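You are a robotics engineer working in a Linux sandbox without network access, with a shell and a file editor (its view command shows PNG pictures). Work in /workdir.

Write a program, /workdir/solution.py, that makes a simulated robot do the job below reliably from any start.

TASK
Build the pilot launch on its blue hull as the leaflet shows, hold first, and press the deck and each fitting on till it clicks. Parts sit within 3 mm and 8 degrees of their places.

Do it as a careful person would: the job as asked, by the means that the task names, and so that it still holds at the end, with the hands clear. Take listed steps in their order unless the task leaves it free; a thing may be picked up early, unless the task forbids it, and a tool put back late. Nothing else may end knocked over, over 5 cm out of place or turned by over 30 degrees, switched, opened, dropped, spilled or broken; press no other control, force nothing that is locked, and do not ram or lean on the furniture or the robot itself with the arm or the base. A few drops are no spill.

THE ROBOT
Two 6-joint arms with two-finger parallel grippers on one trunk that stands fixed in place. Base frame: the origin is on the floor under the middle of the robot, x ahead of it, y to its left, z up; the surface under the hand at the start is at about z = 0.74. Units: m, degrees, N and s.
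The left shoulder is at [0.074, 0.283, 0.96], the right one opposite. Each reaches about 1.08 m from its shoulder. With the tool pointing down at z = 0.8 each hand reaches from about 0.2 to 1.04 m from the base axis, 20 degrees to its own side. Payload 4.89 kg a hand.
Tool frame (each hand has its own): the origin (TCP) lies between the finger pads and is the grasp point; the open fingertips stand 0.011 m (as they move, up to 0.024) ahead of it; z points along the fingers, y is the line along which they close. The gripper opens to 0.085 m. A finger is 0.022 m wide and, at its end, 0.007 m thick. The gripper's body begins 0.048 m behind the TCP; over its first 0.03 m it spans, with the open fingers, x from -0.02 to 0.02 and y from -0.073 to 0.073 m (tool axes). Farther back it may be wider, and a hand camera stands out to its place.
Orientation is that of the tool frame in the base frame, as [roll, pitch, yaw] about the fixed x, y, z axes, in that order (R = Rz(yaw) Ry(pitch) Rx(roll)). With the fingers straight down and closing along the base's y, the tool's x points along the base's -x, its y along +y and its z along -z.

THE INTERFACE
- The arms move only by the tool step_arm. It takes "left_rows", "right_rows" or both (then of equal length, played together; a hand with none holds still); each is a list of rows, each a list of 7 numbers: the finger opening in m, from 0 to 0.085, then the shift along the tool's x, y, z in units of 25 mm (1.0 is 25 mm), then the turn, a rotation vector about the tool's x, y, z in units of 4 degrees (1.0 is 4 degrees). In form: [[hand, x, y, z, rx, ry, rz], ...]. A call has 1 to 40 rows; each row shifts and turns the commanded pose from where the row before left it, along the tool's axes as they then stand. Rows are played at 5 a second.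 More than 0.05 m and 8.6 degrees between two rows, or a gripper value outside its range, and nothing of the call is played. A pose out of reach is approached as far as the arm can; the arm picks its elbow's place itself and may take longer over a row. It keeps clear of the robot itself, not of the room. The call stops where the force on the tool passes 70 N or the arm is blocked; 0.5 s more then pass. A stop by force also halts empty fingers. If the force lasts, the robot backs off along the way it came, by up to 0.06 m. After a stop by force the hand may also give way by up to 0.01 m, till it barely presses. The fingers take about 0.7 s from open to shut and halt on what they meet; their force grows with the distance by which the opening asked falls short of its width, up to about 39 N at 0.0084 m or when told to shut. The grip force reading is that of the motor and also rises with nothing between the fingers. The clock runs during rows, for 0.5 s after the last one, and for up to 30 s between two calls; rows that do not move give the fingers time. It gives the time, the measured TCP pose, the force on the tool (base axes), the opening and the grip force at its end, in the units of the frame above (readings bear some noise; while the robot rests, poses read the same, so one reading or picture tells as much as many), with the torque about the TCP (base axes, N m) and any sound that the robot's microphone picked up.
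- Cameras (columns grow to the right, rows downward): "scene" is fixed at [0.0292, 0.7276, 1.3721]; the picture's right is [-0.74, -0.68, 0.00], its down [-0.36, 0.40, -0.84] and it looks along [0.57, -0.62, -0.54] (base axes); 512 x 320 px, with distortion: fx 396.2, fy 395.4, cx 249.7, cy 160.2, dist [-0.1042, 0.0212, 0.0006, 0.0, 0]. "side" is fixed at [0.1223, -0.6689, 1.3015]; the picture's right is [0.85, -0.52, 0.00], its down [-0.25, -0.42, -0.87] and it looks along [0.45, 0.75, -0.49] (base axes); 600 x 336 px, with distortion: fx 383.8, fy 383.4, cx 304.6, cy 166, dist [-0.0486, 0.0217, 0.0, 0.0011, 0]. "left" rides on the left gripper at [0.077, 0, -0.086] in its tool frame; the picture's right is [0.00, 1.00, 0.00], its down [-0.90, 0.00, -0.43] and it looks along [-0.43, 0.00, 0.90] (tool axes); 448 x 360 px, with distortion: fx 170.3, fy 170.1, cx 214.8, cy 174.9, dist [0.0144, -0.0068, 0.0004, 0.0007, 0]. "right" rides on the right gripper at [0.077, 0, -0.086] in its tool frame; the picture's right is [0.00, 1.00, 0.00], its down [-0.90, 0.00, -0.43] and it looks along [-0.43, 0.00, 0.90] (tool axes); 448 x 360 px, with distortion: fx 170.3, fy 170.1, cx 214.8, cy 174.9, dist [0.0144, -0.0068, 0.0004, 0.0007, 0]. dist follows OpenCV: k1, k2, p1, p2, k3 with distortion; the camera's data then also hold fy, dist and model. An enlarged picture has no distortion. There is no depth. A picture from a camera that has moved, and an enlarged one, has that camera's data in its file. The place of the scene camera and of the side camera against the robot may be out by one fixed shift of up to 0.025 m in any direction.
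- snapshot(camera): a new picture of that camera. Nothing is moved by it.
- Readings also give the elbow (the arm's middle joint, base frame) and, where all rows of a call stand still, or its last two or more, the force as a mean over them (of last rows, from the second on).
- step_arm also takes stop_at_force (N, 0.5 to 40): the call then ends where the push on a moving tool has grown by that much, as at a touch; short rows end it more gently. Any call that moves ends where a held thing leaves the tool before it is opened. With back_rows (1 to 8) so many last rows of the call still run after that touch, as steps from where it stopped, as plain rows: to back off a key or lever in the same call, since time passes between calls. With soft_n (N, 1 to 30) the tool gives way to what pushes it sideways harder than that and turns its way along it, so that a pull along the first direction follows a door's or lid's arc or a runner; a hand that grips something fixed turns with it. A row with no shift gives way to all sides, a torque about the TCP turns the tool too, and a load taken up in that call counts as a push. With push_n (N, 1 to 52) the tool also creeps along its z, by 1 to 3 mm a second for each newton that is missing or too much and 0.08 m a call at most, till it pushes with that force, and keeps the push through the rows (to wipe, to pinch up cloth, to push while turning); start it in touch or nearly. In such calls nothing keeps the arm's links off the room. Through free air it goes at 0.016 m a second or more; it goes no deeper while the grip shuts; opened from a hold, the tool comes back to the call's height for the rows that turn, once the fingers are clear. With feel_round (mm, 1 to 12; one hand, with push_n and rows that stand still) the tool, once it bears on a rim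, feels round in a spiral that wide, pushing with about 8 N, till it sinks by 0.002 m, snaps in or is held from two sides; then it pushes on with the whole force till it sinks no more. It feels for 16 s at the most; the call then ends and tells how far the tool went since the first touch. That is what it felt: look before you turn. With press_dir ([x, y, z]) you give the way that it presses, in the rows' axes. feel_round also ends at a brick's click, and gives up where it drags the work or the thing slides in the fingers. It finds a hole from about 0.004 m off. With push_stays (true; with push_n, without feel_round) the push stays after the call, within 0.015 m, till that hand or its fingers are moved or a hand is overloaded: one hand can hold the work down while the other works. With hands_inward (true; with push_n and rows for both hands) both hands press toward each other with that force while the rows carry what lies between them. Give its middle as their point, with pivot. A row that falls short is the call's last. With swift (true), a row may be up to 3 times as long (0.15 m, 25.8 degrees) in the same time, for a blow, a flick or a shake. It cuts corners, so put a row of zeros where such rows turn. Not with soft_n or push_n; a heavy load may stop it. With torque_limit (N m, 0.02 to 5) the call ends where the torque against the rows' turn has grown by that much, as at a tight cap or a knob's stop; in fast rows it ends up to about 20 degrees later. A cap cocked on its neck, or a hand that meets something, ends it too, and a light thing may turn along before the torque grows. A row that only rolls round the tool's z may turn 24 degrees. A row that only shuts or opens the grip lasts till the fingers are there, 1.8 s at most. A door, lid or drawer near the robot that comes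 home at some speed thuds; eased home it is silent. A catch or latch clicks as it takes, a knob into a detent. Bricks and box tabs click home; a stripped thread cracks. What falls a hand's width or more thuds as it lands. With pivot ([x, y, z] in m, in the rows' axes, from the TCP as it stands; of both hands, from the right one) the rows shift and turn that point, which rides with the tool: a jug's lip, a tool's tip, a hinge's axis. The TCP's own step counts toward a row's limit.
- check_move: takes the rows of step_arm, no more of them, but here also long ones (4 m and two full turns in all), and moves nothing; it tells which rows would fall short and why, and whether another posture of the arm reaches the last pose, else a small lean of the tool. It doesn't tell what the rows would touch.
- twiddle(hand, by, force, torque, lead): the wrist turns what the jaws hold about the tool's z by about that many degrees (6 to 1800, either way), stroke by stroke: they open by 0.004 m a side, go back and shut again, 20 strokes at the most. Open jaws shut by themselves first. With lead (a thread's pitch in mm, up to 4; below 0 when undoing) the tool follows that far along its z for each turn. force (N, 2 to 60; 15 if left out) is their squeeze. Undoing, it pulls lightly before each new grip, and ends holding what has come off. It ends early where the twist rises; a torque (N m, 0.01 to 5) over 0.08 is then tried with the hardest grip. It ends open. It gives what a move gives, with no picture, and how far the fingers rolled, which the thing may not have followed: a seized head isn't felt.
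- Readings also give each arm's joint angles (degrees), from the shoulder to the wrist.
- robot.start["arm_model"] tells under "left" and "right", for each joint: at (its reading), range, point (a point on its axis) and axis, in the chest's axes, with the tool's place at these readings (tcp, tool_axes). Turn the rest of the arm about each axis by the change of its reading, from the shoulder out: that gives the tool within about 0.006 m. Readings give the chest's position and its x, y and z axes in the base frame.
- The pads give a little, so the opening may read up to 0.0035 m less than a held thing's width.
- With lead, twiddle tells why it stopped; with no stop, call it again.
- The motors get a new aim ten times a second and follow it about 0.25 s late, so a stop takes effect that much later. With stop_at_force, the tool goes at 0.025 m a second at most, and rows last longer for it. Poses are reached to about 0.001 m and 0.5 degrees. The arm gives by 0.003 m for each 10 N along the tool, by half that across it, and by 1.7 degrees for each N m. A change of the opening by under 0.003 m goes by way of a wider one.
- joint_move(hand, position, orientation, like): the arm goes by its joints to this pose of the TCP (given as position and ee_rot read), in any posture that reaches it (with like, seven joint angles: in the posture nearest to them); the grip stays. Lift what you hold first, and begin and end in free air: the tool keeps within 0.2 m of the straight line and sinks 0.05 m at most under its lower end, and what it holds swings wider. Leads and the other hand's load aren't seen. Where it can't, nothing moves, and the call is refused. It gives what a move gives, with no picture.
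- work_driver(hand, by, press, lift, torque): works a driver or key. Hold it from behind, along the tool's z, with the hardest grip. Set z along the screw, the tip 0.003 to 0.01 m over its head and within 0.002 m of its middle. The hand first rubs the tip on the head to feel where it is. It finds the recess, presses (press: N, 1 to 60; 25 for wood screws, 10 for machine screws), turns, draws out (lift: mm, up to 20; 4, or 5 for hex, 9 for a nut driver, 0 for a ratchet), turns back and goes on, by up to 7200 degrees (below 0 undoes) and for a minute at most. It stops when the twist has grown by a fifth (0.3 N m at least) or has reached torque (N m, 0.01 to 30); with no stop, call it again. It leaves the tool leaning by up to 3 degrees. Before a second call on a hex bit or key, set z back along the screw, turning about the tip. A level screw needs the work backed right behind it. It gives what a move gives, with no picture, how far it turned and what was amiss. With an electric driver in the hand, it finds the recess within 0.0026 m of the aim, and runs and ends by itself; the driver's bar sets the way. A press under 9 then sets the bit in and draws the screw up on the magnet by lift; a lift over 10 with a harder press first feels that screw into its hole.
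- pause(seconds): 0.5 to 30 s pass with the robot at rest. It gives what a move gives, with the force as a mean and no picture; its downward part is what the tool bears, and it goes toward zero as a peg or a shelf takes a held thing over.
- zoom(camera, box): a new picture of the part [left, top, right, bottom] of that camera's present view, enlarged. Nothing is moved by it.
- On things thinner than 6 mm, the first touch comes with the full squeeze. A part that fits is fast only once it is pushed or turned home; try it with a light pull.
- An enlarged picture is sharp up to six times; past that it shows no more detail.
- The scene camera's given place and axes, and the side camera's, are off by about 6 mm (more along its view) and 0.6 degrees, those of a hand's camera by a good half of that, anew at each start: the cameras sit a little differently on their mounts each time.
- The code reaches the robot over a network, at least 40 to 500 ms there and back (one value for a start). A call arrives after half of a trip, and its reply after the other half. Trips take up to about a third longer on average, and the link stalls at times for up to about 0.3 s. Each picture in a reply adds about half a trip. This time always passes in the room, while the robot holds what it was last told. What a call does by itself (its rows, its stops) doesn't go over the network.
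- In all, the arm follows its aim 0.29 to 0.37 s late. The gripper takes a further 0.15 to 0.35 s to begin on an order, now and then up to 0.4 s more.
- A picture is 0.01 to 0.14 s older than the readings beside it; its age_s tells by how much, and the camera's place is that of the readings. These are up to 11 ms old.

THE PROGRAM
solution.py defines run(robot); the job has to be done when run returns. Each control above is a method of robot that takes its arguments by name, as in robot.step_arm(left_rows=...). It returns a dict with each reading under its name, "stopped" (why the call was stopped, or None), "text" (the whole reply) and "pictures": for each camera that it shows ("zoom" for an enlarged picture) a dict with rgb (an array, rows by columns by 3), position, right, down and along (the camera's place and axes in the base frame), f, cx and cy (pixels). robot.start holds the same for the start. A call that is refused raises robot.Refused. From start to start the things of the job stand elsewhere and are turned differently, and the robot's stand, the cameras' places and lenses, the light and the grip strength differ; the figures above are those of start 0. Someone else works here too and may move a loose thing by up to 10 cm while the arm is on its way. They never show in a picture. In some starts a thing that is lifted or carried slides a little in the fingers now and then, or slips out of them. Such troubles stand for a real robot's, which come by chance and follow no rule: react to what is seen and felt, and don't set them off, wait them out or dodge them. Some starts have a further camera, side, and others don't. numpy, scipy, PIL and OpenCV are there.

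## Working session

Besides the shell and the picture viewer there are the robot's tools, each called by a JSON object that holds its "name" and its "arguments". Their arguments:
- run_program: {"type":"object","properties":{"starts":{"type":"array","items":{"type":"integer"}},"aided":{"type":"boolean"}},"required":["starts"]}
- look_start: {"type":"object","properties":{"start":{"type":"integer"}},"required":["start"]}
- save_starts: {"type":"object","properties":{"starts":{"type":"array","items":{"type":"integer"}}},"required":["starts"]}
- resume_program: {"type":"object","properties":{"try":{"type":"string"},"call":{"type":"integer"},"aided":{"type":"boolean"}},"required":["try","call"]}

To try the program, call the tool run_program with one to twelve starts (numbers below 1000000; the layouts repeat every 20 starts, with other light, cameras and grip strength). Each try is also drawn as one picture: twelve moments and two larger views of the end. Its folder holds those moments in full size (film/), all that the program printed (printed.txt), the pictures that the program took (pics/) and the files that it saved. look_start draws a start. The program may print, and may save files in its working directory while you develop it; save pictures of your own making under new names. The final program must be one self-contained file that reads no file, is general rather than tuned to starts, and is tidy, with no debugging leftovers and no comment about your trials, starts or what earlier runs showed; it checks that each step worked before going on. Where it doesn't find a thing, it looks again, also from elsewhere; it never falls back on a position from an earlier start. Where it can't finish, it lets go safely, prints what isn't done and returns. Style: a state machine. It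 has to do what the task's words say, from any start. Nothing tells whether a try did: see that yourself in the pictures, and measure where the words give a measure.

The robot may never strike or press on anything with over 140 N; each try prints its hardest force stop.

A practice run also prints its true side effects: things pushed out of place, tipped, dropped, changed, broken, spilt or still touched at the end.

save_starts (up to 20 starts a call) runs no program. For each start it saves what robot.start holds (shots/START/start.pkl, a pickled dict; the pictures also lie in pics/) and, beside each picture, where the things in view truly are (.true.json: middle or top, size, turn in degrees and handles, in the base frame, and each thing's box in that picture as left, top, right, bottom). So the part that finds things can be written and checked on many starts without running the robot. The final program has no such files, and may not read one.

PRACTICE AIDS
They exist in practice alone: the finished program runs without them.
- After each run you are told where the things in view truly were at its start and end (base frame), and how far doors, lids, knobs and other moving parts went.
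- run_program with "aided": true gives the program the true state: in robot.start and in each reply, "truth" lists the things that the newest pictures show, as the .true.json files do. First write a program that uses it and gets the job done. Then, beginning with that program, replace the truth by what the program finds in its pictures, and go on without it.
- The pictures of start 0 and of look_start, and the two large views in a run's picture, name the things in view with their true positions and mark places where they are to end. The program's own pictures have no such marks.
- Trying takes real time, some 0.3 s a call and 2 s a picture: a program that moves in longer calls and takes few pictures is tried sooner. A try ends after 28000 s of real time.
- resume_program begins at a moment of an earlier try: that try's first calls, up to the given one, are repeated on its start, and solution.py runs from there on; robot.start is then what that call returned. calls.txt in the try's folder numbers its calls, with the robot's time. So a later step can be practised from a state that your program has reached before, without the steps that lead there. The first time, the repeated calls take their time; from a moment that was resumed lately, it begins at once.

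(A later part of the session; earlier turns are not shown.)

```bash
cd /workdir && cat src/a_head.py src/b_shape.py src/c_parts.py src/d_view.py
```

```text
"""Builds the pilot launch: finds hull and parts with the hand cameras, then fits the parts in the leaflet's order."""
import copy
from dataclasses import dataclass, field
from functools import lru_cache

import cv2
import numpy as np
from scipy import ndimage
from scipy.spatial import ConvexHull
from scipy.spatial.transform import Rotation

MM = 0.001
TABLE = 0.74
HANDS = ("left", "right")
UP = np.array([0.0, 0.0, 1.0])


# ---------------------------------------------------------------- poses

def turn(vector):
    """Rotation matrix of a rotation vector in degrees."""
    return cv2.Rodrigues(np.radians(np.asarray(vector, float)))[0]


def turn_of(matrix):
    return Rotation.from_matrix(matrix).as_rotvec(degrees=True)


def pose(position=(0, 0, 0), rotation=None, yaw=0.0):
    out = np.eye(4)
    out[:3, :3] = turn([0, 0, yaw]) if rotation is None else rotation
    out[:3, 3] = position
    return out


def inverse(frame):
    return pose(-frame[:3, :3].T @ frame[:3, 3], frame[:3, :3].T)


def carry(frame, points):
    return np.asarray(points) @ frame[:3, :3].T + frame[:3, 3]


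def shifted(frame, shift):
    return pose(frame[:3, 3] + shift, frame[:3, :3])


def twist(vector):
    """Pose of a shift in m followed by a rotation vector in degrees."""
    return pose(vector[:3], turn(vector[3:]))


def yaw_of(frame):
    return np.degrees(np.arctan2(frame[1, 0], frame[0, 0]))


def wrap(angle, period=360.0):
    return (angle + period / 2) % period - period / 2


def unit(vectors):
    return vectors / np.maximum(np.linalg.norm(vectors, axis=-1, keepdims=True), 1e-12)


def apart(a, b):
    """Distance and angle between two poses."""
    return np.linalg.norm(a[:3, 3] - b[:3, 3]), np.linalg.norm(turn_of(a[:3, :3].T @ b[:3, :3]))


# ---------------------------------------------------------------- shapes

class Solid:
    """A convex body of one colour, given by its corners in mm."""

    def __init__(self, corners, tone, fillet=0.0):
        self.corners = np.asarray(corners, float) * MM
        self.tone, self.fillet = tone, fillet * MM
        self.mesh = ConvexHull(self.corners)
        self.planes = np.unique(self.mesh.equations.round(7), axis=0)

    def edge_samples(self, spacing):
        """Rows of point, direction, both face normals, length and fillet along every edge."""
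        rows = []
        normals = self.mesh.equations[:, :3]
        for face, neighbours in enumerate(self.mesh.neighbors):
            for k, other in enumerate(neighbours):
                if other < face or normals[face] @ normals[other] > 0.9999:
                    continue
                a, b = self.corners[np.delete(self.mesh.simplices[face], k)]
                length = np.linalg.norm(b - a)
                count = max(1, round(length / spacing))
                fillet = self.fillet if normals[face] @ normals[other] < 0.2 else 0.0
                for share in (np.arange(count) + 0.5) / count:
                    rows.append([*(a + share * (b - a)), *((b - a) / length), *normals[face], *normals[other],
                                 length / count, fillet])
        return np.array(rows)

    def skin_samples(self, spacing):
        """Evenly strewn points of the surface and their normals."""
        triangles = self.corners[self.mesh.simplices]
        sides = triangles[:, 1:] - triangles[:, :1]
        areas = np.cumsum(np.linalg.norm(np.cross(sides[:, 0], sides[:, 1]), axis=1) / 2)
        count = max(4, int(areas[-1] / spacing ** 2))
        faces = np.searchsorted(areas, (np.arange(count) + 0.5) / count * areas[-1])
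        shares = np.outer(np.arange(1, count + 1), [0.754878, 0.569840]) % 1
        shares = np.where(shares.sum(1, keepdims=True) > 1, 1 - shares, shares)
        points = triangles[faces, 0] + np.einsum("nk,nkd->nd", shares, sides[faces])
        return points, self.mesh.equations[faces, :3]

    def hides(self, points, eye):
        """Whether this body stands between each point and the eye."""
        rays = unit(eye - points)
        depth = (points + 0.5 * MM * rays) @ self.planes[:, :3].T + self.planes[:, 3] + 0.03 * MM
        slope = rays @ self.planes[:, :3].T
        cross = -depth / np.where(np.abs(slope) < 1e-9, 1e-9, slope)
        enter = np.where(slope < -1e-9, cross, 0.0).max(1).clip(0)
        leave = np.where(slope >= -1e-9, cross, np.inf).min(1)
        return enter < np.minimum(leave, np.linalg.norm(eye - points, axis=1) - 0.025)


def block(length, width, bottom, top, tone, x=0.0, y=0.0, fillet=0.0, chamfer=0.0):
    levels = [(bottom, 0.0), (top, chamfer)] + ([(top - chamfer, 0.0)] if chamfer else [])
    return Solid([(x + i * (length / 2 - inset), y + j * (width / 2 - inset), z)
                  for z, inset in levels for i in (-1, 1) for j in (-1, 1)], tone, fillet)


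def turned(profile, tone, x=0.0, y=0.0, z=0.0, axis="z", fillet=0.0):
    """A body of revolution from (radius, place along the axis) pairs."""
    angles = np.linspace(0, 2 * np.pi, 32, endpoint=False)
    points = np.array([(r * np.cos(a), r * np.sin(a), h) for r, h in profile for a in angles])
    order = {"z": [0, 1, 2], "y": [0, 2, 1], "x": [2, 0, 1]}[axis]
    return Solid(points[:, order] + (x, y, z), tone, fillet)


def peg(radius, bottom, top, x=0.0, y=0.0, chamfer=1.0):
    return turned([(radius, bottom), (radius, top - chamfer), (radius - chamfer, top)], "grey", x, y)


class Shape:
    """Solids in one frame, with the sample points that pictures are compared with."""

    def __init__(self, solids, spacing=1.5, creases=True):
        self.solids, self.creases = solids, creases
        edges = [solid.edge_samples(spacing * MM) for solid in solids]
        self.edge_owner = np.concatenate([np.full(len(rows), k) for k, rows in enumerate(edges)])
        self.edges = np.vstack(edges)
        skins = [solid.skin_samples(1.5 * spacing * MM) for solid in solids]
        self.skin_owner = np.concatenate([np.full(len(points), k) for k, (points, _) in enumerate(skins)])
        self.skin = np.vstack([points for points, _ in skins])
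        self.skin_normal = np.vstack([normals for _, normals in skins])
        self.corners = np.vstack([solid.corners for solid in self.solids])
        self.low, self.high = self.corners.min(0), self.corners.max(0)
        self.middle = (self.low + self.high) / 2
        self.radius = np.linalg.norm(self.corners - self.middle, axis=1).max()

    def hides(self, points, eye, owners=None):
        hidden = np.zeros(len(points), bool)
        for k, solid in enumerate(self.solids):
            test = ~hidden if owners is None else ~hidden & (owners != k)
            if test.any():
                hidden[test] = solid.hides(points[test], eye)
        return hidden

    def outline(self, eye):
        """Points, directions and lengths of the contours and sharp creases seen from the eye."""
        point, first, second = self.edges[:, :3], self.edges[:, 6:9], self.edges[:, 9:12]
        facing_first = ((eye - point) * first).sum(1) > 0
        facing_second = ((eye - point) * second).sum(1) > 0
        contour = facing_first != facing_second
        crease = facing_first & facing_second & ((first * second).sum(1) < 0.75) & self.creases
        index = np.flatnonzero(contour | crease)
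        index = index[~self.hides(point[index], eye, self.edge_owner[index])]
        rows = self.edges[index]
        bisector = rows[:, 6:9] + rows[:, 9:12]
        outward = unit(np.cross(rows[:, 3:6], eye - rows[:, :3]))
        outward *= np.sign((outward * bisector).sum(1))[:, None]
        outward = np.where(contour[index, None], outward, unit(bisector))
        return rows[:, :3] + rows[:, 13:] * (outward - bisector), rows[:, 3:6], rows[:, 12]

    def face(self, eye):
        """Numbers of the surface points seen from the eye."""
        index = np.flatnonzero((unit(eye - self.skin) * self.skin_normal).sum(1) > 0.25)
        return index[~self.hides(self.skin[index], eye, self.skin_owner[index])]




# ---------------------------------------------------------------- the kit, in mm, x towards the bow

@dataclass(eq=False)
class Grip:
    """Where fingers take a part: closing direction (0 is across), width, place along x, band of heights."""
    angle: float
    width: float
    low: float
    high: float
    x: float = 0.0


@dataclass(eq=False)
class Kind:
    """A kind of part: shape, seats on the hull, the yaw after which it looks the same (0 if round), grips."""
    name: str
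    shape: Shape
    seats: list
    period: float
    grips: list
    clicks: bool = True


def both_sides(make):
    return [make(side) for side in (-1, 1)]


KIT = [
    Kind("trim weight", Shape([block(18, 34, 0, 16, "lead", fillet=1)]),
         [(78, 0, 36)], 180, [Grip(0, 34, 7.5, 16), Grip(90, 18, 7.5, 16)], clicks=False),
    Kind("battery", Shape([block(56, 30, 0, 20, "green", fillet=4)]),
         [(29, 0, 36)], 180, [Grip(0, 30, 8, 17), Grip(90, 56, 8, 17)], clicks=False),
    Kind("motor", Shape([block(28, 24, 0, 20, "steel", fillet=4), block(4, 24, 0, 20, "red", x=16, fillet=1.5),
                         block(4, 21, 0, 20, "steel", x=-16, fillet=1.5),
                         turned([(3.8, -27), (3.8, -18)], "brass", z=11, axis="x")]),
         [(-29, 0, 36)], 360, [Grip(0, 24, 8, 17)], clicks=False),
    Kind("servo", Shape([block(26, 14, 0, 22, "blue", fillet=0.8), turned([(6.5, 25), (6.5, 27)], "white")]),
         [(-77, 0, 36)], 180, [Grip(0, 14, 8.5, 22), Grip(90, 26, 8.5, 22)], clicks=False),
    Kind("deck", Shape([block(202, 88, 0, 10, "plank", fillet=2), block(82, 48, 10, 16, "grey", x=40, chamfer=1.4),
                        block(40, 38, 10, 30, "white", x=-40, fillet=1.5), peg(6, 30, 37, x=-40),
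                        block(10, 20, 10, 16, "grey", x=-84, chamfer=1.4)], spacing=2.5),
         [(0, 0, 70)], 360, [Grip(90, 40, 13, 30, x=-40), Grip(0, 38, 13, 30, x=-34)]),
    Kind("bollard", Shape([turned([(6.5, 0), (6.5, 16)], "dark"), turned([(8, 16), (8, 18), (6, 20)], "dark")]),
         [(x, y, 70) for x in (-147, 125) for y in (-35, 35)], 0, [Grip(0, 16, 4, 19)]),
    Kind("winch", Shape([block(20, 30, 0, 10.5, "dark", fillet=0.8),
                         *both_sides(lambda side: block(16, 3, 10.5, 26, "dark", y=13.5 * side, fillet=0.8)),
                         turned([(5.1, -12), (5.1, 12)], "brass", z=17.5, axis="y")]),
         [(152, 0, 70)], 180, [Grip(0, 30, 4, 24), Grip(90, 20, 3, 10)]),
    Kind("towing post", Shape([turned([(10, 0), (10, 9), (7.5, 12.6)], "brass"),
                               turned([(7.5, 12.6), (7.5, 21)], "brass"),
                               turned([(7.5, 21), (10, 23.5), (10, 25), (8, 26)], "brass")]),
         [(-127, 0, 70)], 0, [Grip(0, 20, 3, 25)]),
    Kind("life raft", Shape([block(15.5, 26, 0, 11, "dark", fillet=0.8),
                             turned([(9, -16), (9, 16)], "white", z=17, axis="y", fillet=1),
                             *both_sides(lambda side: turned([(9.2, -0.8), (9.2, 0.8)], "orange", y=8 * side, z=17,
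                                                             axis="y"))]),
         [(-84, 0, 80)], 180, [Grip(0, 32, 7, 24), Grip(90, 18, 7, 20)]),
    Kind("cabin", Shape([block(88, 54, 0, 26, "white", fillet=2), block(46, 40, 26, 32, "grey", x=12, chamfer=1.4),
                         peg(3, 26, 33, x=-31)], spacing=2),
         [(40, 0, 80)], 360, [Grip(0, 54, 8, 25, x) for x in (0, 22, -22)]),
    Kind("smoke stack", Shape([turned([(13, 0), (13, 16.5)], "red"), turned([(13, 16.5), (13, 22)], "white"),
                               turned([(13, 22), (13, 26)], "red"), turned([(13, 26), (13, 34)], "dark")]),
         [(-40, 0, 100)], 0, [Grip(0, 26, 8, 32)]),
    Kind("vent", Shape([turned([(6.5, 0), (6.5, 13)], "green"),
                        turned([(6.5, 13), (9, 15), (9, 18), (5.7, 20.6)], "green")]),
         [(9, 0, 106)], 0, [Grip(0, 18, 4, 19)]),
    Kind("wheelhouse", Shape([block(52, 46, 0, 27, "orange", fillet=2), block(47, 41, 27, 33, "grey", chamfer=1.4),
                              *[block(0.4, 12, 13, 23, "glass", x=26, y=y) for y in (-14, 0, 14)],
                              *[block(12, 0.4, 13, 23, "glass", x=x, y=y) for x in (2, 16) for y in (-23, 23)]]),
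         [(52, 0, 106)], 360, [Grip(0, 46, 6, 26), Grip(90, 52, 8, 26)]),
    Kind("roof", Shape([block(56, 50, 0, 10, "white", fillet=1.5), peg(3, 10, 17, x=-14), peg(4.5, 10, 17, x=14),
                        block(5, 44, 7, 9, "dark", x=30.5)]),
         [(52, 0, 133)], 360, [Grip(0, 50, 2, 10, x) for x in (0, 12, -12)]),
    Kind("radar dome", Shape([turned([(9.8, 0), (11, 6)], "white"), turned([(11, 6), (11, 8)], "blue"),
                              turned([(11, 8), (11, 12), (9, 16), (5, 18)], "white")]),
         [(66, 0, 143)], 0, [Grip(0, 22, 2.5, 13)]),
    Kind("mast", Shape([turned([(7.5, 0), (7.5, 16)], "yellow"), turned([(2.9, 16), (2.9, 56)], "yellow"),
                        turned([(4.25, 36), (4.25, 41)], "red"), turned([(4.25, 46), (4.25, 51)], "white")]),
         [(38, 0, 143)], 0, [Grip(0, 15, 3, 16)]),
]

HALF_BEAM = [(-165, 52.1), (-150, 54.1), (-130, 56.3), (-120, 57.2), (-100, 58.5), (-80, 59.5), (-60, 60.1),
             (0, 60.3), (60, 60.2), (70, 59.7), (80, 58.9), (90, 57.4), (100, 55.1), (110, 52.3), (120, 48.9),
             (130, 44.7), (140, 40.0), (150, 34.7), (160, 28.5), (170, 21.3), (180, 13.3), (194.6, 0.6)]


def hull_slab(bottom, top, tone, grown=0.0):
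    return Solid([(x + grown * np.sign(x), side * (y + grown), z)
                  for x, y in HALF_BEAM for side in (-1, 1) for z in (bottom, top)], tone)


HULL_TOP = [hull_slab(69.98, 70, "mint"), block(196, 82, 70, 76, "grey", chamfer=1.4),
            block(14, 24, 70, 76, "grey", x=152, chamfer=1.4), peg(4.4, 70, 77, x=-127),
            *[peg(2.9, 70, 77, x, y) for x in (-147, 125) for y in (-35, 35)]]
HULL_MARKS = Shape(HULL_TOP, creases=False)
HULL = Shape([*HULL_TOP, hull_slab(8, 69.9, "blue", 3), block(320, 136, 0, 10, "plank", x=7),
              *[block(14, 136, 10, 36, "dark", x=x) for x in (-137, 0, 95)]], spacing=2.5)
# ---------------------------------------------------------------- pictures

CAMERA = pose((0.077, 0, -0.086), np.column_stack([(0, 1, 0), unit(np.array([-0.9028, 0, -0.43])),
                                                    unit(np.array([-0.43, 0, 0.9028]))]))


class View:
    """An enlarged picture of a hand camera, with the camera's place and what stands in front of it."""

    def __init__(self, picture, tool, mount, screens=()):
        self.tool, self.frame, self.screens = tool, tool @ CAMERA @ mount, list(screens)
        self.f, self.centre = picture["f"], np.array([picture["cx"], picture["cy"]])
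        self.rgb = np.asarray(picture["rgb"])
        self.size = np.array(self.rgb.shape[1::-1])
        root = np.sqrt(self.rgb.astype(np.float32) + 12)
        self.smooth = cv2.GaussianBlur(root / root.mean(), (0, 0), 0.9)

    @property
    def eye(self):
        return self.frame[:3, 3]

    def project(self, points):
        local = (np.asarray(points) - self.eye) @ self.frame[:3, :3]
        return self.centre + self.f * local[..., :2] / np.maximum(local[..., 2:], 1e-3)

    def on_level(self, pixels, height):
        """Where the rays through these pixels meet a level plane."""
        local = (np.asarray(pixels, float) - self.centre) / self.f
        rays = local @ self.frame[:3, :2].T + self.frame[:3, 2]
        return self.eye + rays * (height - self.eye[2]) / np.minimum(rays[..., 2:], -1e-3)

    def inside(self, pixels, margin=2):
        return ((pixels >= margin) & (pixels <= self.size - 1 - margin)).all(-1)

    def shows(self, points, margin=2):
        shown = self.inside(self.project(points), margin)
        for shape, frame in self.screens:
            if shown.any():
                back = inverse(frame)
                shown[shown] = ~shape.hides(carry(back, points[shown]), carry(back, self.eye))
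        return shown

    def outline(self, shape, frame):
        """The shape's visible edge points, their pixels, the normals there and the lengths in pixels."""
        points, directions, lengths = shape.outline(carry(inverse(frame), self.eye))
        points, directions = carry(frame, points), directions @ frame[:3, :3].T
        keep = self.shows(points)
        points, directions, lengths = points[keep], directions[keep], lengths[keep]
        pixels = self.project(points)
        steps = self.project(points + directions * lengths[:, None]) - pixels
        return points, pixels, unit(steps) @ np.array([[0, -1.0], [1.0, 0]]), np.linalg.norm(steps, axis=1)

    def edge_offsets(self, pixels, normals, reach):
        """Offset along each normal to the most likely edge within reach pixels, and how clear that edge is."""
        half = int(2.5 * reach) + 3
        steps = np.arange(-half, half + 1.0)
        line = pixels[:, None] + steps[None, :, None] * normals[:, None]
        sideways = normals[:, None, ::-1] * (1.5, -1.5)
        profile = sum(cv2.remap(self.smooth, (line + k * sideways).astype(np.float32), None, cv2.INTER_LINEAR,
                                borderMode=cv2.BORDER_REPLICATE) for k in (-1, 0, 1)) / 3
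        slope = np.linalg.norm(profile[:, 2:] - profile[:, :-2], axis=2) / 2
        before, here, after = slope[:, :-2], slope[:, 1:-1], slope[:, 2:]
        place = steps[2:-2] + (0.5 * (before - after) / np.minimum(before - 2 * here + after, -1e-9)).clip(-1, 1)
        clear = ((here >= before) & (here > after)) * here ** 2 / (here ** 2 + 0.03 ** 2)
        best = (clear * np.sqrt(here) * np.exp(-0.5 * (place / reach) ** 2)).argmax(1)
        rows = np.arange(len(pixels))
        return place[rows, best], clear[rows, best]

    def measure(self, shape, frame, reach):
        """Edge points, how their pixel offsets change as they move, these offsets, and weights."""
        points, pixels, normals, lengths = self.outline(shape, frame)
        if not len(points):
            return points, points, lengths, lengths, lengths
        offsets, clear = self.edge_offsets(pixels, normals, reach)
        depth = (points - self.eye) @ self.frame[:3, 2]
        local = np.column_stack([self.f * normals, -((pixels - self.centre) * normals).sum(1)])
        return points, local @ self.frame[:3, :3].T / depth[:, None], offsets, clear, lengths


def leverage(points, pulls, frame):
    """How the offsets of edge points change with a twist about the frame's axes."""
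    axes = frame[:3, :3]
    return np.hstack([pulls @ axes, np.radians(np.cross(points - frame[:3, 3], pulls) @ axes)])


def robust_step(rows, offsets, weights, scale, spread, so_far):
    """Least-squares step that discounts outliers and keeps the total change within its likely spread."""
    step = np.zeros(rows.shape[1])
    for width in (2.0, 1.4, 1.0, 0.7, 0.7):
        trust = weights / (1 + ((offsets - rows @ step) / (width * scale)) ** 2) ** 2
        scaled = rows * spread
        normal = scaled.T @ (scaled * trust[:, None]) + np.eye(len(spread))
        step = spread * np.linalg.solve(normal, scaled.T @ (trust * offsets) - so_far / spread)
    return step
```

```bash
cd /workdir && cat src/e_arm.py src/f_hull.py src/g_tone.py
```

```text
# ---------------------------------------------------------------- the arms

OPEN = 0.085
DOWN = np.diag([-1.0, 1.0, -1.0])


def fingertip(gap):
    """How far the fingertips stand ahead of the TCP at this opening."""
    return 0.011 + 0.0571 * (np.sqrt(1 - (0.635 - (OPEN - gap) / 0.1142) ** 2) - 0.772)


@lru_cache(maxsize=None)
def gripper_shape(gap_mm):
    tip, half = fingertip(gap_mm * MM) / MM, gap_mm / 2
    limbs = [[(tip, 11, half, half + 7), (tip - 38, 11, half, half + 7.5)],
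             [(tip - 6, 6, half + 5, half + 12), (tip - 12, 7.5, half + 5, half + 13.5),
              (tip - 38, 7.5, half, half + 17)],
             [(tip - 37, 14, half, half + 18), (tip - 45, 14, half - 2, half + 31), (-78, 14, 5, 62 + half / 4)],
             [(tip - 37, 14, half, half + 14), (tip - 45, 20, half - 2, half + 16), (-78, 20, 5, 30)]]
    fingers = [Solid([(i * x, side * y, z) for z, x, *across in limb for i in (-1, 1) for y in across], "dark")
               for limb in limbs for side in (-1, 1)]
    return Shape([*fingers, block(40, 76, -105, -48, "dark"), block(80, 140, -300, -78, "dark"),
                  block(154, 40, -125, -82, "dark", x=23)], spacing=20)


def gripper(gap):
    return gripper_shape(round(gap / MM))


def tool_at(position, yaw=0.0, lean=0.0):
    """Tool pointing down, its camera looking towards yaw, its fingers leaning that way."""
    return pose(position, turn([0, 0, yaw]) @ turn([0, -lean, 0]) @ DOWN)


def tilt_and_yaw(frame):
    axis = np.cross(-UP, frame[:3, 2])
    tilt = unit(axis) * np.degrees(np.arccos(np.clip(-frame[2, 2], -1, 1)))
    return tilt, yaw_of(turn(-tilt) @ frame[:3, :3] @ DOWN)


class Arm:
    """One arm with its hand and camera. It keeps the commanded pose, the last readings and what was heard."""

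    def __init__(self, robot, hand):
        self.robot, self.hand = robot, hand
        self.side = 1 if hand == "left" else -1
        self.base = np.add(robot.start["chest position"], robot.start["arm_model"][hand]["point"][0])
        self.rest = tool_at(self.base + (0.40, 0.20 * self.side, 0.12))
        lens = robot.start["pictures"][hand]
        self.focal, self.centre = lens["f"], np.array([lens["cx"], lens["cy"]])
        self.size = np.array(lens["rgb"].shape[1::-1])
        self.mount = np.eye(4)
        self.sounds = []
        self.read(robot.start)
        self.aim, self.opening = self.tool, OPEN

    def read(self, reply):
        hand = self.hand
        axes = Rotation.from_euler("xyz", reply[f"{hand}_ee_rot"], degrees=True).as_matrix()
        self.tool = pose(reply[f"{hand}_position"], axes)
        self.gap = reply[f"{hand}_finger_gap"]
        self.force = np.array(reply.get(f"{hand}_mean force") or reply[f"{hand}_contact_force"])
        self.stopped = reply.get("stopped")
        self.listen(reply)

    def listen(self, reply):
        self.sounds += [line for line in reply["text"].splitlines() if line.startswith("heard")]

    def heard(self, *words):
        return any(word in sound for sound in self.sounds for word in words)

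    def bearing(self, wrist):
        """Direction of the arm's plane when the wrist is at this point."""
        x, y = wrist[:2] - self.base[:2]
        return np.degrees(np.arctan2(y, x) + self.side * np.arcsin(0.134 / max(np.hypot(x, y), 0.2)))

    def roll(self, frame):
        wrist = carry(frame, (0, 0, -0.242))
        return wrap(tilt_and_yaw(frame)[1] - self.bearing(wrist))

    def wrist_joints(self, frame):
        """The wrist's two corners at this tool pose, and the level axes along and across the arm's plane."""
        wrist = carry(frame, (0, 0, -0.242))
        outward, sideways, _ = turn([0, 0, self.bearing(wrist)]).T
        return wrist, wrist - 0.1 * unit(np.cross(frame[:3, 2], sideways)), outward, sideways

    def forearm(self, frame):
        """Points under the wrist and the near half of the forearm at this tool pose."""
        wrist, corner, outward, sideways = self.wrist_joints(frame)
        end = corner + 0.134 * self.side * sideways
        line = np.vstack([np.linspace(a, b, 8) for a, b in ((wrist, corner), (corner, end), (end, end - 0.3 * outward))])
        return np.vstack([line + 0.055 * (way - UP) for way in (outward, -outward, sideways, -sideways)])

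    def slack(self, frame):
        """How much reach is to spare at this tool pose; below zero the arm can't take it."""
        wrist, corner, outward, _ = self.wrist_joints(frame)
        stretch = np.hypot((corner - self.base) @ outward, corner[2] - self.base[2])
        cramped = min(wrist[0] - 0.26, (frame[:3, 3] - self.base) @ outward - 0.24)
        return min(0.805 - stretch, cramped, 0.005 * (165 - abs(self.roll(frame))))

    def leg(self, start, end, stride):
        """Poses along a straight line; the wrist rolls the way that keeps it off its stops."""
        (tilt_a, _), (tilt_b, _) = tilt_and_yaw(start), tilt_and_yaw(end)
        roll_a, roll_b = self.roll(start), self.roll(end)

        def between(share):
            position = start[:3, 3] + share * (end[:3, 3] - start[:3, 3])
            tilt = turn(tilt_a + share * (tilt_b - tilt_a))
            yaw = roll_a + share * (roll_b - roll_a) + self.bearing(position + 0.242 * tilt[:, 2])
            return pose(position, tilt @ turn([0, 0, yaw]) @ DOWN)

        count = max(1, int(np.ceil(apart(start, end)[0] / stride)))
        while True:
            poses = [between(share) for share in np.linspace(0, 1, count + 1)]
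            if all(apart(a, b)[1] < 8.2 for a, b in zip(poses, poses[1:])):
                return poses[1:]
            count += 1

    def rows(self, start, poses):
        steps = [inverse(a) @ b for a, b in zip([start, *poses], poses)]
        return [[float(v) for v in (self.opening, *step[:3, 3] / 0.025, *turn_of(step[:3, :3]) / 4)]
                for step in steps]

    def play(self, poses, **options):
        """Plays one row for each pose; tells whether all were played."""
        for first in range(0, len(poses), 40):
            part = poses[first:first + 40]
            self.read(self.robot.step_arm(**{f"{self.hand}_rows": self.rows(self.aim, part)}, **options))
            if self.stopped or "push_n" in options:
                self.aim = self.tool
                return not self.stopped
            self.aim = part[-1]
        return True

    def path(self, targets, stride):
        poses = [self.aim]
        for target in targets:
            poses += self.leg(poses[-1], target, stride)
        return poses[1:]

    def follow(self, poses):
        """Goes along these poses through free air and comes to rest; tells whether it arrived."""
        if not self.play(poses + poses[-1:] * 2):
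            return False
        distance, angle = apart(self.tool, self.aim)
        return distance < 0.012 and angle < 4

    def move(self, target, stride=0.045):
        return self.follow(self.path([target], stride))

    def settle(self, target, tolerance=0.5 * MM):
        """Corrects the tool's pose by its readings till it is at the target."""
        for _ in range(4):
            self.aim = self.tool
            distance, angle = apart(self.tool, target)
            if distance < tolerance and angle < 0.4:
                break
            if not self.move(target, 0.01):
                return False
        self.aim = self.tool
        return True

    def feel_down(self, height, stride, force):
        """Lowers the tool to this height, or till it meets this force; tells whether it got there."""
        target = shifted(self.aim, UP * (height - self.aim[2, 3]))
        return self.play(self.path([target], stride) + [target], stop_at_force=force)

    def press(self, force, **options):
        down = [float(v) for v in -UP @ self.tool[:3, :3]]
        self.play([self.aim] * 8, push_n=force, press_dir=down, **options)

    def set_fingers(self, opening):
        self.opening = float(np.clip(opening, 0, OPEN))
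        self.play([self.aim] * 2)

    def look(self, points, screens=()):
        """The most enlarged picture that holds these points."""
        local = carry(inverse(self.tool @ CAMERA @ self.mount), points)
        pixels = self.centre + self.focal * local[:, :2] / np.maximum(local[:, 2:], 0.02)
        low, high = pixels.min(0).clip(0, self.size), pixels.max(0).clip(0, self.size)
        extent = self.size * np.clip(((high - low) / self.size).max(), 1 / 6, 1)
        corner = ((low + high - extent) / 2).clip(0, self.size - extent)
        reply = self.robot.zoom(camera=self.hand, box=[int(round(v)) for v in (*corner, *(corner + extent))])
        self.listen(reply)
        return View(reply["pictures"]["zoom"], self.tool, self.mount, [(gripper(self.gap), self.tool), *screens])


# ---------------------------------------------------------------- finding the hull

def greenness(rgb):
    red, green, blue = np.moveaxis(np.log(rgb.astype(np.float32) + 15), -1, 0)
    return green - 0.75 * red - 0.25 * blue


def spot_hull(views):
    """Rough pose of the hull from its green top in wide pictures, or None."""
    cell = 0.004
    xs, ys = np.arange(0.3, 1.1, cell), np.arange(-0.6, 0.6, cell)
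    grid = np.stack([*np.meshgrid(xs, ys, indexing="ij"), np.full((len(xs), len(ys)), TABLE + 0.07)], -1)
    votes = np.zeros(grid.shape[:2], np.float32)
    for view in views:
        green = greenness(cv2.GaussianBlur(view.rgb, (0, 0), 0.8))
        green = np.tanh((green - np.median(green[:len(green) // 2]) - 0.17) / 0.05)
        votes += (cv2.remap(green, view.project(grid).astype(np.float32), None, cv2.INTER_LINEAR)
                  * view.shows(grid.reshape(-1, 3)).reshape(votes.shape))
    span = np.arange(-54, 55) * cell / MM
    patch = np.stack(np.meshgrid(span, span, indexing="ij"), -1)
    best, found = 0.15 * len(views), None
    for yaw in range(-180, 180, 3):
        x, y = np.moveaxis(patch @ turn([0, 0, yaw])[:2, :2], -1, 0)
        top = (np.abs(y) < np.interp(x, *np.transpose(HALF_BEAM), left=0, right=0)) & ((abs(x) > 98) | (abs(y) > 41))
        match = cv2.filter2D(votes, -1, (top / top.sum()).astype(np.float32), borderType=cv2.BORDER_CONSTANT)
        i, j = np.unravel_index(match.argmax(), match.shape)
        if match[i, j] > best:
            best, found = match[i, j], pose((xs[i], ys[j], TABLE), yaw=yaw)
    return found


def box_corners(low, high):
    return np.array([(x, y, z) for x in (low[0], high[0]) for y in (low[1], high[1]) for z in (low[2], high[2])])


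def stance(arm, eye, yaw, lean=0.0):
    """Tool pose that brings the camera to this point, or as near to it as the arm reaches."""
    frame = tool_at((0, 0, 0), yaw, lean)
    frame = shifted(frame, eye - carry(frame, CAMERA[:3, 3]))
    home = arm.base + (0.55, 0, 0) - frame[:3, 3]
    for share in np.arange(0, 1, 0.02):
        drawn_in = shifted(frame, share * home * (1, 1, 0))
        if arm.slack(drawn_in) > 0.003:
            break
    return drawn_in


HULL_LOOKS = [((-0.06, 0.04, 0.35), 0, 0), ((-0.01, 0.10, 0.31), -90, 0), ((-0.20, 0.04, 0.24), 0, 25),
              ((-0.01, 0.05, 0.26), 0, -20), ((-0.01, -0.02, 0.33), 90, 0)]
HULL_ENDS = [box_corners((0.085, -0.062, 0.07), (0.20, 0.062, 0.077)),
             box_corners((-0.175, -0.064, 0.07), (-0.08, 0.064, 0.077))]


def green_edges(view):
    """The view with only the borders of the hull's green left to see."""
    red, green, blue = np.moveaxis(cv2.GaussianBlur(view.rgb.astype(np.float32), (0, 0), 0.9), -1, 0)
    excess = green - 0.75 * red - 0.25 * blue
    view = copy.copy(view)
    view.smooth = np.repeat(0.25 * np.clip(excess / max(np.percentile(excess, 90), 5), 0, 1.2)[..., None], 3, -1)
    return view


def calibrate(albums, hull):
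    """Fits the hull's pose and each camera's seat on its mount; also gives the least share of edges met."""
    albums = [[green_edges(view) for view in views] for views in albums]
    spread = np.array([0.01, 0.01, 0.002, 1e-4, 1e-4, 3] + ([0.004] * 3 + [0.5] * 3) * len(albums))
    total = np.zeros(len(spread))
    for reach in (7, 6, 4, 3, 2, 1.4, 1, 0.7, 0.7):
        frame = hull @ twist(total[:6])
        table = []
        for number, views in enumerate(albums, 1):
            columns = slice(6 * number, 6 * number + 6)
            for view in views:
                view.frame = view.tool @ CAMERA @ twist(total[columns])
                points, pulls, offsets, clear, lengths = view.measure(HULL_MARKS, frame, 2.5 * reach)
                rows = np.zeros((len(points), len(spread)))
                rows[:, :6], rows[:, columns] = leverage(points, pulls, frame), -leverage(points, pulls, view.frame)
                table.append((rows, offsets, clear * lengths / 10, np.full(len(points), number)))
        rows, offsets, weights, numbers = map(np.concatenate, zip(*table))
        total += robust_step(rows, offsets, weights, 2 * reach, spread, total)
    met = min(np.mean(np.abs(offsets[numbers == number + 1]) < 1.2) for number in range(len(albums)))
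    return hull @ twist(total[:6]), [twist(part) for part in total[6:].reshape(-1, 6)], met


# ---------------------------------------------------------------- colours

# Each tone: its tolerance in tint, and a chain of (redness, blueness, brightness) against the bare table.
TONES = {
    "wood": (0.035, [(0, 0, 0.05), (0, 0, -0.1), (0.01, 0, -0.5)]),
    "plank": (0.03, [(0.07, -0.1, -0.1), (0.11, -0.19, -0.2), (0.1, -0.15, -0.55)]),
    "dark": (0.045, [(-0.04, 0.07, -1.8), (-0.08, 0.15, -1.0), (-0.11, 0.22, -0.75), (-0.11, 0.22, -0.25)]),
    "glass": (0.08, [(-0.08, 0.15, -0.3), (0.05, 0.05, -0.8), (0.0, 0.05, -1.5)]),
    "lead": (0.04, [(-0.05, 0.1, -1.2), (-0.11, 0.21, -0.6), (-0.13, 0.25, -0.05)]),
    "grey": (0.04, [(-0.1, 0.19, -0.5), (-0.13, 0.23, 0.1)]),
    "white": (0.04, [(-0.06, 0.12, -0.35), (-0.1, 0.17, 0.25), (-0.1, 0.17, 0.6)]),
    "steel": (0.045, [(-0.04, 0.07, -0.9), (-0.1, 0.17, -0.2), (-0.12, 0.2, 0.6)]),
    "red": (0.1, [(0.25, 0.15, 0.0), (0.5, 0.08, -0.5), (0.95, 0.02, -0.8), (0.25, 0.08, -0.9)]),
    "orange": (0.07, [(0.2, 0.15, 0.05), (0.5, -0.1, -0.3), (0.85, -0.7, -0.6), (0.65, -0.35, -0.8)]),
    "brass": (0.06, [(-0.02, -0.15, 0.45), (0.1, -0.5, 0.1), (0.15, -0.55, -0.4), (0.26, -0.85, -0.8),
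                     (0.1, -0.3, -0.85)]),
    "yellow": (0.08, [(0.05, -0.35, 0.0), (0.1, -0.8, -0.25), (0.1, -1.3, -0.4), (0.12, -0.8, -0.65)]),
    "green": (0.09, [(-0.25, 0.1, 0.25), (-0.5, -0.06, -0.15), (-0.9, -0.28, -0.55), (-0.45, -0.15, -0.95)]),
    "blue": (0.09, [(-0.14, 0.42, -0.15), (-0.3, 0.72, -0.3), (-0.2, 0.6, -1.0), (-0.1, 0.35, -0.9)]),
}
TONE_NUMBER = {name: number for number, name in enumerate(TONES)}
PALETTE_LOW, PALETTE_STEP, PALETTE_SIZE = np.array([-1.1, -1.4, -2.0]), np.array([0.02, 0.025, 0.1]), (112, 96, 28)


def tone_table():
    """How well each colour of the palette passes for each tone, from 0 to 255."""
    palette = (np.indices(PALETTE_SIZE).reshape(3, -1).T * PALETTE_STEP + PALETTE_LOW).astype(np.float32)
    table = []
    for tolerance, chain in TONES.values():
        scale = np.array([tolerance, tolerance, 0.12], np.float32)
        colours, links = palette / scale, np.array(chain, np.float32) / scale
        nearest = np.inf
        for a, b in zip(links, links[1:]):
            share = ((colours - a) @ (b - a) / ((b - a) @ (b - a))).clip(0, 1)
            miss = colours - a - share[:, None] * (b - a)
            nearest = np.minimum(nearest, np.einsum("nk,nk->n", miss, miss))
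        table.append((255 / (1 + (nearest / 4) ** 2)).astype(np.uint8))
    return np.array(table)


TONE_TABLE = tone_table()


def log_colours(rgb):
    """Redness, blueness and brightness of each pixel on log scales."""
    red, green, blue = np.moveaxis(np.log(cv2.GaussianBlur(rgb.astype(np.float32), (0, 0), 0.7) + 12), -1, 0)
    return np.dstack([red - green, blue - green, (red + green + blue) / 3])


def wood_tint(views):
    """The commonest tint in one camera's pictures of the table."""
    tints = np.vstack([log_colours(view.rgb)[::3, ::3, :2].reshape(-1, 2) for view in views])
    counts, reds, blues = np.histogram2d(*tints.T, [np.arange(-0.1, 0.4, 0.005), np.arange(-0.6, 0.0, 0.005)])
    i, j = np.unravel_index(ndimage.gaussian_filter(counts, 4).argmax(), counts.shape)
    return np.array([reds[i], blues[j]], np.float32) + 0.0025


def against_wood(rgb, tint):
    """Log colours less the table's tint and the brightness of the bare table nearby."""
    colours = log_colours(rgb)
    colours[..., :2] -= tint
    coarse = colours[::4, ::4]
    wood = np.exp(-0.5 * ((coarse[..., 0] / 0.025) ** 2 + (coarse[..., 1] / 0.04) ** 2))
    light = np.full(wood.shape, np.percentile(coarse[..., 2], 70), np.float32)
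    for width in (30, 8):
        weight = wood * np.exp(-0.5 * ((coarse[..., 2] - light) / 0.4) ** 2)
        light += (cv2.GaussianBlur(weight * (coarse[..., 2] - light), (0, 0), width)
                  / (cv2.GaussianBlur(weight, (0, 0), width) + 0.02))
    colours[..., 2] -= cv2.resize(light, colours.shape[1::-1])
    return colours


def palette_numbers(rgb, tint):
    steps = np.round((against_wood(rgb, tint) - PALETTE_LOW) / PALETTE_STEP).astype(np.int32)
    return np.ravel_multi_index(tuple(np.moveaxis(steps, -1, 0)), PALETTE_SIZE, mode="clip").astype(np.int32)
```

```bash
cd /workdir && cat src/h_find.py src/i_fit.py
```

```text
# ---------------------------------------------------------------- finding parts

@dataclass(eq=False)
class Thing:
    """A part where it was last seen, and how much it looked like its kind."""
    kind: Kind
    frame: np.ndarray
    likeness: float = 1.0

    @property
    def middle(self):
        return carry(self.frame, self.kind.shape.middle)


@lru_cache(maxsize=4000)
def template(shape, direction):
    """Points of the shape and of a ring round it as seen from this direction, with their tones and weights."""
    direction = unit(np.array(direction, float))
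    index = shape.face(shape.middle + 0.3 * direction)
    tones = shape.skin_owner[index]
    tones = np.array([TONE_NUMBER[solid.tone] for solid in shape.solids])[tones]
    chosen, weights = [], []
    for tone in np.unique(tones):
        members = index[tones == tone]
        members = members[np.linspace(0, len(members) - 1, min(len(members), 45)).astype(int)]
        facing = shape.skin_normal[members] @ direction
        chosen.append(members)
        weights.append(facing * (np.sum(tones == tone) * facing.mean()) ** 0.75 / facing.sum())
    chosen, weights = np.concatenate(chosen), np.concatenate(weights)
    axes = np.linalg.svd(direction[None])[2][1:]
    flat = (shape.corners - shape.middle) @ axes.T
    border = flat[ConvexHull(flat).vertices]
    border = np.vstack([border, border[:1]])
    run = np.concatenate([[0], np.cumsum(np.linalg.norm(np.diff(border, axis=0), axis=1))])
    ring = np.column_stack([np.interp(np.linspace(0, run[-1], 36, endpoint=False), run, b) for b in border.T])
    ring += 3.5 * MM * unit(np.roll(ring, -1, 0) - np.roll(ring, 1, 0)) @ np.array([[0, -1.0], [1.0, 0]])
    points = np.vstack([shape.skin[chosen], shape.middle + ring @ axes]).astype(np.float32)
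    tones = [TONE_NUMBER[shape.solids[owner].tone] for owner in shape.skin_owner[chosen]] + [0] * len(ring)
    return points, np.array(tones, np.uint8), (weights / weights.sum()).astype(np.float32)


def breadth(shape, rotation):
    return np.sqrt(np.prod(np.ptp(shape.corners @ rotation[:2].T, axis=0)))


class Colours:
    """The tones in one view, and which of its pixels are screened by things known."""

    def __init__(self, view, tint):
        self.view = view
        self.numbers = palette_numbers(view.rgb, tint)
        screened = np.zeros(self.numbers.shape, np.uint8)
        for shape, frame in view.screens:
            for solid in shape.solids:
                corners = carry(frame, solid.corners)
                if ((corners - view.eye) @ view.frame[:3, 2]).min() > 0.01:
                    cv2.fillConvexPoly(screened, cv2.convexHull(view.project(corners).astype(np.int32)), 1)
        self.open = screened == 0
        self.open[[0, -1]] = self.open[:, [0, -1]] = False

    def tone(self, name):
        return TONE_TABLE[TONE_NUMBER[name]][self.numbers] / np.float32(255)

    def likeness(self, shape, rotation, places, ring_weight=1.0):
        """How much the picture looks like the shape, so turned, with its middle at each of these places."""
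        view = self.view
        direction = unit(view.eye - places.mean(0)) @ rotation
        points, tones, weights = template(shape, tuple(np.round(direction * 9).astype(int).tolist()))
        axes = view.frame[:3, :3]
        local = (((places - view.eye) @ axes).astype(np.float32)[:, None]
                 + ((points - shape.middle) @ (rotation.T @ axes)).astype(np.float32))
        scale = np.float32(view.f) / np.maximum(local[..., 2], np.float32(0.01))
        columns = (local[..., 0] * scale + np.float32(view.centre[0] + 0.5)).astype(int).clip(0, view.size[0] - 1)
        rows = (local[..., 1] * scale + np.float32(view.centre[1] + 0.5)).astype(int).clip(0, view.size[1] - 1)
        shown = self.open[rows, columns]
        match = TONE_TABLE[tones, self.numbers[rows, columns]] * shown / np.float32(255)
        count = len(weights)
        seen = shown[:, :count] @ weights
        body = match[:, :count] @ weights / np.maximum(seen, 0.75)
        ring = (match[:, count:].sum(1) + 2) / (shown[:, count:].sum(1) + 4)
        return body * ring ** ring_weight

    def blots(self, shape, rest, level, most):
        """Pixels round which there is a blot with the shape's size and share of tones."""
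        view = self.view
        per_metre = view.f / ((view.on_level(view.size / 2, level) - view.eye) @ view.frame[:3, 2])
        width = 0.3 * breadth(shape, rest) * per_metre
        step = max(1, int(width / 2.5))
        numbers, shown = self.numbers[::step, ::step], self.open[::step, ::step]
        _, tones, weights = template(shape, tuple(np.round(rest[2] * 9).astype(int).tolist()))
        shares = np.bincount(tones[:len(weights)], weights)
        maps = {tone: TONE_TABLE[tone][numbers] * shown / np.float32(255) for tone in np.flatnonzero(shares)}
        near = [cv2.GaussianBlur(image, (0, 0), width / step) for image in maps.values()]
        blot = sum(shares[tone] * np.tanh(image / shares[tone]) for tone, image in zip(maps, near))
        blot -= 0.6 * cv2.GaussianBlur(np.max(list(maps.values()), 0), (0, 0), 2.5 * width / step)
        rows, columns = np.nonzero((blot == ndimage.maximum_filter(blot, 5)) & (blot > 0.14))
        return np.column_stack([columns, rows])[np.argsort(-blot[rows, columns])[:most]] * step

    def best_pose(self, kind, rest, place):
        """The pose near this place of the middle, resting as given, that looks most like the picture."""
        shape = kind.shape
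        upright = rest[2, 2] > 0.9
        period = kind.period if upright else 360
        yaws = np.arange(0, period, 10 if shape.radius > 0.06 else 15) if period else [0]
        step, swing = max(breadth(shape, rest) / 8, shape.radius / 8, 2.5 * MM), 6
        for half in (3, 2, 1, 1):
            grid = np.indices((2 * half + 1, 2 * half + 1, 1)).reshape(3, -1).T - (half, half, 0)
            places = place + step * grid
            scores = np.array([self.likeness(shape, turn([0, 0, yaw]) @ rest, places) for yaw in yaws])
            i, j = np.unravel_index(scores.argmax(), scores.shape)
            yaw, place, step = yaws[i], places[j], step / 2
            if scores[i, j] < 0.2:
                break
            yaws, swing = (yaw + np.array([0, -swing, swing]) if period else [0]), swing / 2
        rotation = turn([0, 0, yaw]) @ rest
        return Thing(kind, pose(place - rotation @ shape.middle, rotation), float(scores[i, j]))

    def candidates(self, kind, floor, rests=(np.eye(3),)):
        found = []
        for rest in rests:
            level = floor - ((kind.shape.corners - kind.shape.middle) @ rest[2]).min()
            for pixel in self.blots(kind.shape, rest, level, 3 + len(kind.seats)):
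                found.append(self.best_pose(kind, rest, self.view.on_level(pixel, level)))
        return found


def overlap(a, b):
    """Whether the middle of one thing lies within the other."""
    for one, other in ((a, b), (b, a)):
        shape = one.kind.shape
        local = carry(inverse(one.frame), other.middle) - shape.middle
        if (np.abs(local) < (shape.high - shape.low) / 2 + 4 * MM)[:2].all() and abs(local[2]) < 0.04:
            return True
    return False


def sort_out(candidates, wanted, least=0.3):
    """The likeliest things that don't overlap, no more of each kind than is wanted."""
    wanted, chosen = list(wanted), []
    for thing in sorted(candidates, key=lambda thing: -thing.likeness * thing.kind.shape.radius ** 0.1):
        if thing.likeness > least and thing.kind in wanted and not any(overlap(thing, other) for other in chosen):
            wanted.remove(thing.kind)
            chosen.append(thing)
    return chosen


# ---------------------------------------------------------------- measuring a part closely

@dataclass
class Match:
    """A pose, the share of its outline that lies on edges of the picture, and that outline's length in mm."""
    frame: np.ndarray
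    met: float = 0.0
    length: float = 0.0

    @property
    def support(self):
        return (self.met - 0.4) * self.length


def surroundings(shape, frame, margin):
    return carry(frame, box_corners(shape.low - margin, shape.high + margin))


def pixels_per_mm(view, shape, frame):
    return MM * view.f / np.linalg.norm(view.eye - carry(frame, shape.middle))


def turned_about(frame, point, vector):
    return pose(point, turn(vector)) @ pose(-point) @ frame


def scan_edges(view, shape, frames, shifts):
    """Of these poses, each moved by each shift, the one whose outline runs best along the picture's edges."""
    across, down = (cv2.Sobel(view.smooth, -1, dx, 1 - dx, ksize=1) / 2 for dx in (1, 0))
    grain = np.dstack([(a * b).sum(2) for a, b in ((across, across), (across, down), (down, down))])
    grain = cv2.GaussianBlur(grain / (grain[..., :1] + grain[..., 2:] + 0.03 ** 2), (0, 0),
                             0.25 * pixels_per_mm(view, shape, frames[0]))
    best, found = -1, frames[0]
    for frame in frames:
        points, _, normals, lengths = view.outline(shape, frame)
        if len(points) < 8:
            continue
        points, (nx, ny), lengths = (part[..., ::1 + len(points) // 160] for part in (points.T, normals.T, lengths))
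        pixels = view.project(points.T + shifts[:, None]).astype(np.float32)
        weights = np.column_stack([nx * nx, 2 * nx * ny, ny * ny]) * (lengths / lengths.sum())[:, None]
        scores = (cv2.remap(grain, pixels, None, cv2.INTER_LINEAR) * weights).sum((1, 2))
        if scores.max() > best:
            best, found = scores.max(), shifted(frame, shifts[scores.argmax()])
    return found


def fit_edges(view, shape, frame, pivot, spread):
    """Moves the shape about the pivot's axes, within the spread, till its outline lies on the picture's edges."""
    total, spread, held = np.zeros(6), np.array(spread, float) + 1e-7, inverse(pivot) @ frame
    per_mm = pixels_per_mm(view, shape, frame)
    for reach in (0.9, 0.6, 0.4, 0.3, 0.3):
        moved = pivot @ twist(total)
        points, pulls, offsets, clear, lengths = view.measure(shape, moved @ held, max(reach * per_mm, 1.2))
        if len(points) < 8:
            return Match(frame)
        total += robust_step(leverage(points, pulls, moved), offsets, clear * lengths / 10,
                             max(0.7 * reach * per_mm, 1), spread, total)
    met = np.average((np.abs(offsets) < max(0.4 * per_mm, 1)) * np.minimum(2 * clear, 1), weights=lengths)
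    return Match(pivot @ twist(total) @ held, met, lengths.sum() / per_mm)


def fit_standing(view, kind, frame, reach):
    """Place and yaw of a part that rests on a level floor, no point of it farther than reach from the frame's."""
    shape, steps = kind.shape, np.arange(-reach, reach + 1e-9, 0.7 * MM)
    middle, has_yaw = carry(frame, shape.middle), kind.period or frame[2, 2] < 0.9
    frames = [turned_about(frame, middle, UP * np.degrees(step / shape.radius)) for step in (steps if has_yaw else [0])]
    frame = scan_edges(view, shape, frames, np.array([(x, y, 0) for x in steps for y in steps]))
    return fit_edges(view, shape, frame, pose(carry(frame, shape.middle)), (0.002, 0.002, 0, 0, 0, 4 * bool(has_yaw)))


def pinpoint(view, tint, thing):
    """The thing as a close view shows it near where it was last seen, its ends told apart; None if it is gone."""
    kind, colours = thing.kind, Colours(view, tint)
    seeds = [thing.frame, colours.best_pose(kind, thing.frame[:3, :3], thing.middle).frame]
    match = max((fit_standing(view, kind, seed, 0.006) for seed in seeds), key=lambda match: match.met)
    if kind.period == 360:
        other = turned_about(match.frame, carry(match.frame, kind.shape.solids[0].corners.mean(0)), 180 * UP)
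        match = max(match, fit_standing(view, kind, other, 0.002), key=lambda match: match.support)
    likeness = colours.likeness(kind.shape, match.frame[:3, :3], carry(match.frame, [kind.shape.middle]), 0)[0]
    return Thing(kind, match.frame, likeness) if likeness > 0.3 and match.met > 0.4 else None


def fit_held(view, kind, frame):
    """Pose of a part between the fingers, where it can slide down the pads and swing about the line of closing."""
    shape, pads = kind.shape, view.tool @ pose((0, 0, 0.012))
    swings = np.arange(-12, 12.1, np.degrees(0.7 * MM / shape.radius))
    frames = [turned_about(frame, pads[:3, 3], pads[:3, 1] * swing) for swing in swings]
    frame = scan_edges(view, shape, frames, np.outer(np.arange(-1.5, 12, 0.5) * MM, -UP))
    return fit_edges(view, shape, frame, pads, (0.00005, 0.0003, 0.001, 0.5, 2, 0.5 * bool(kind.period)))
```

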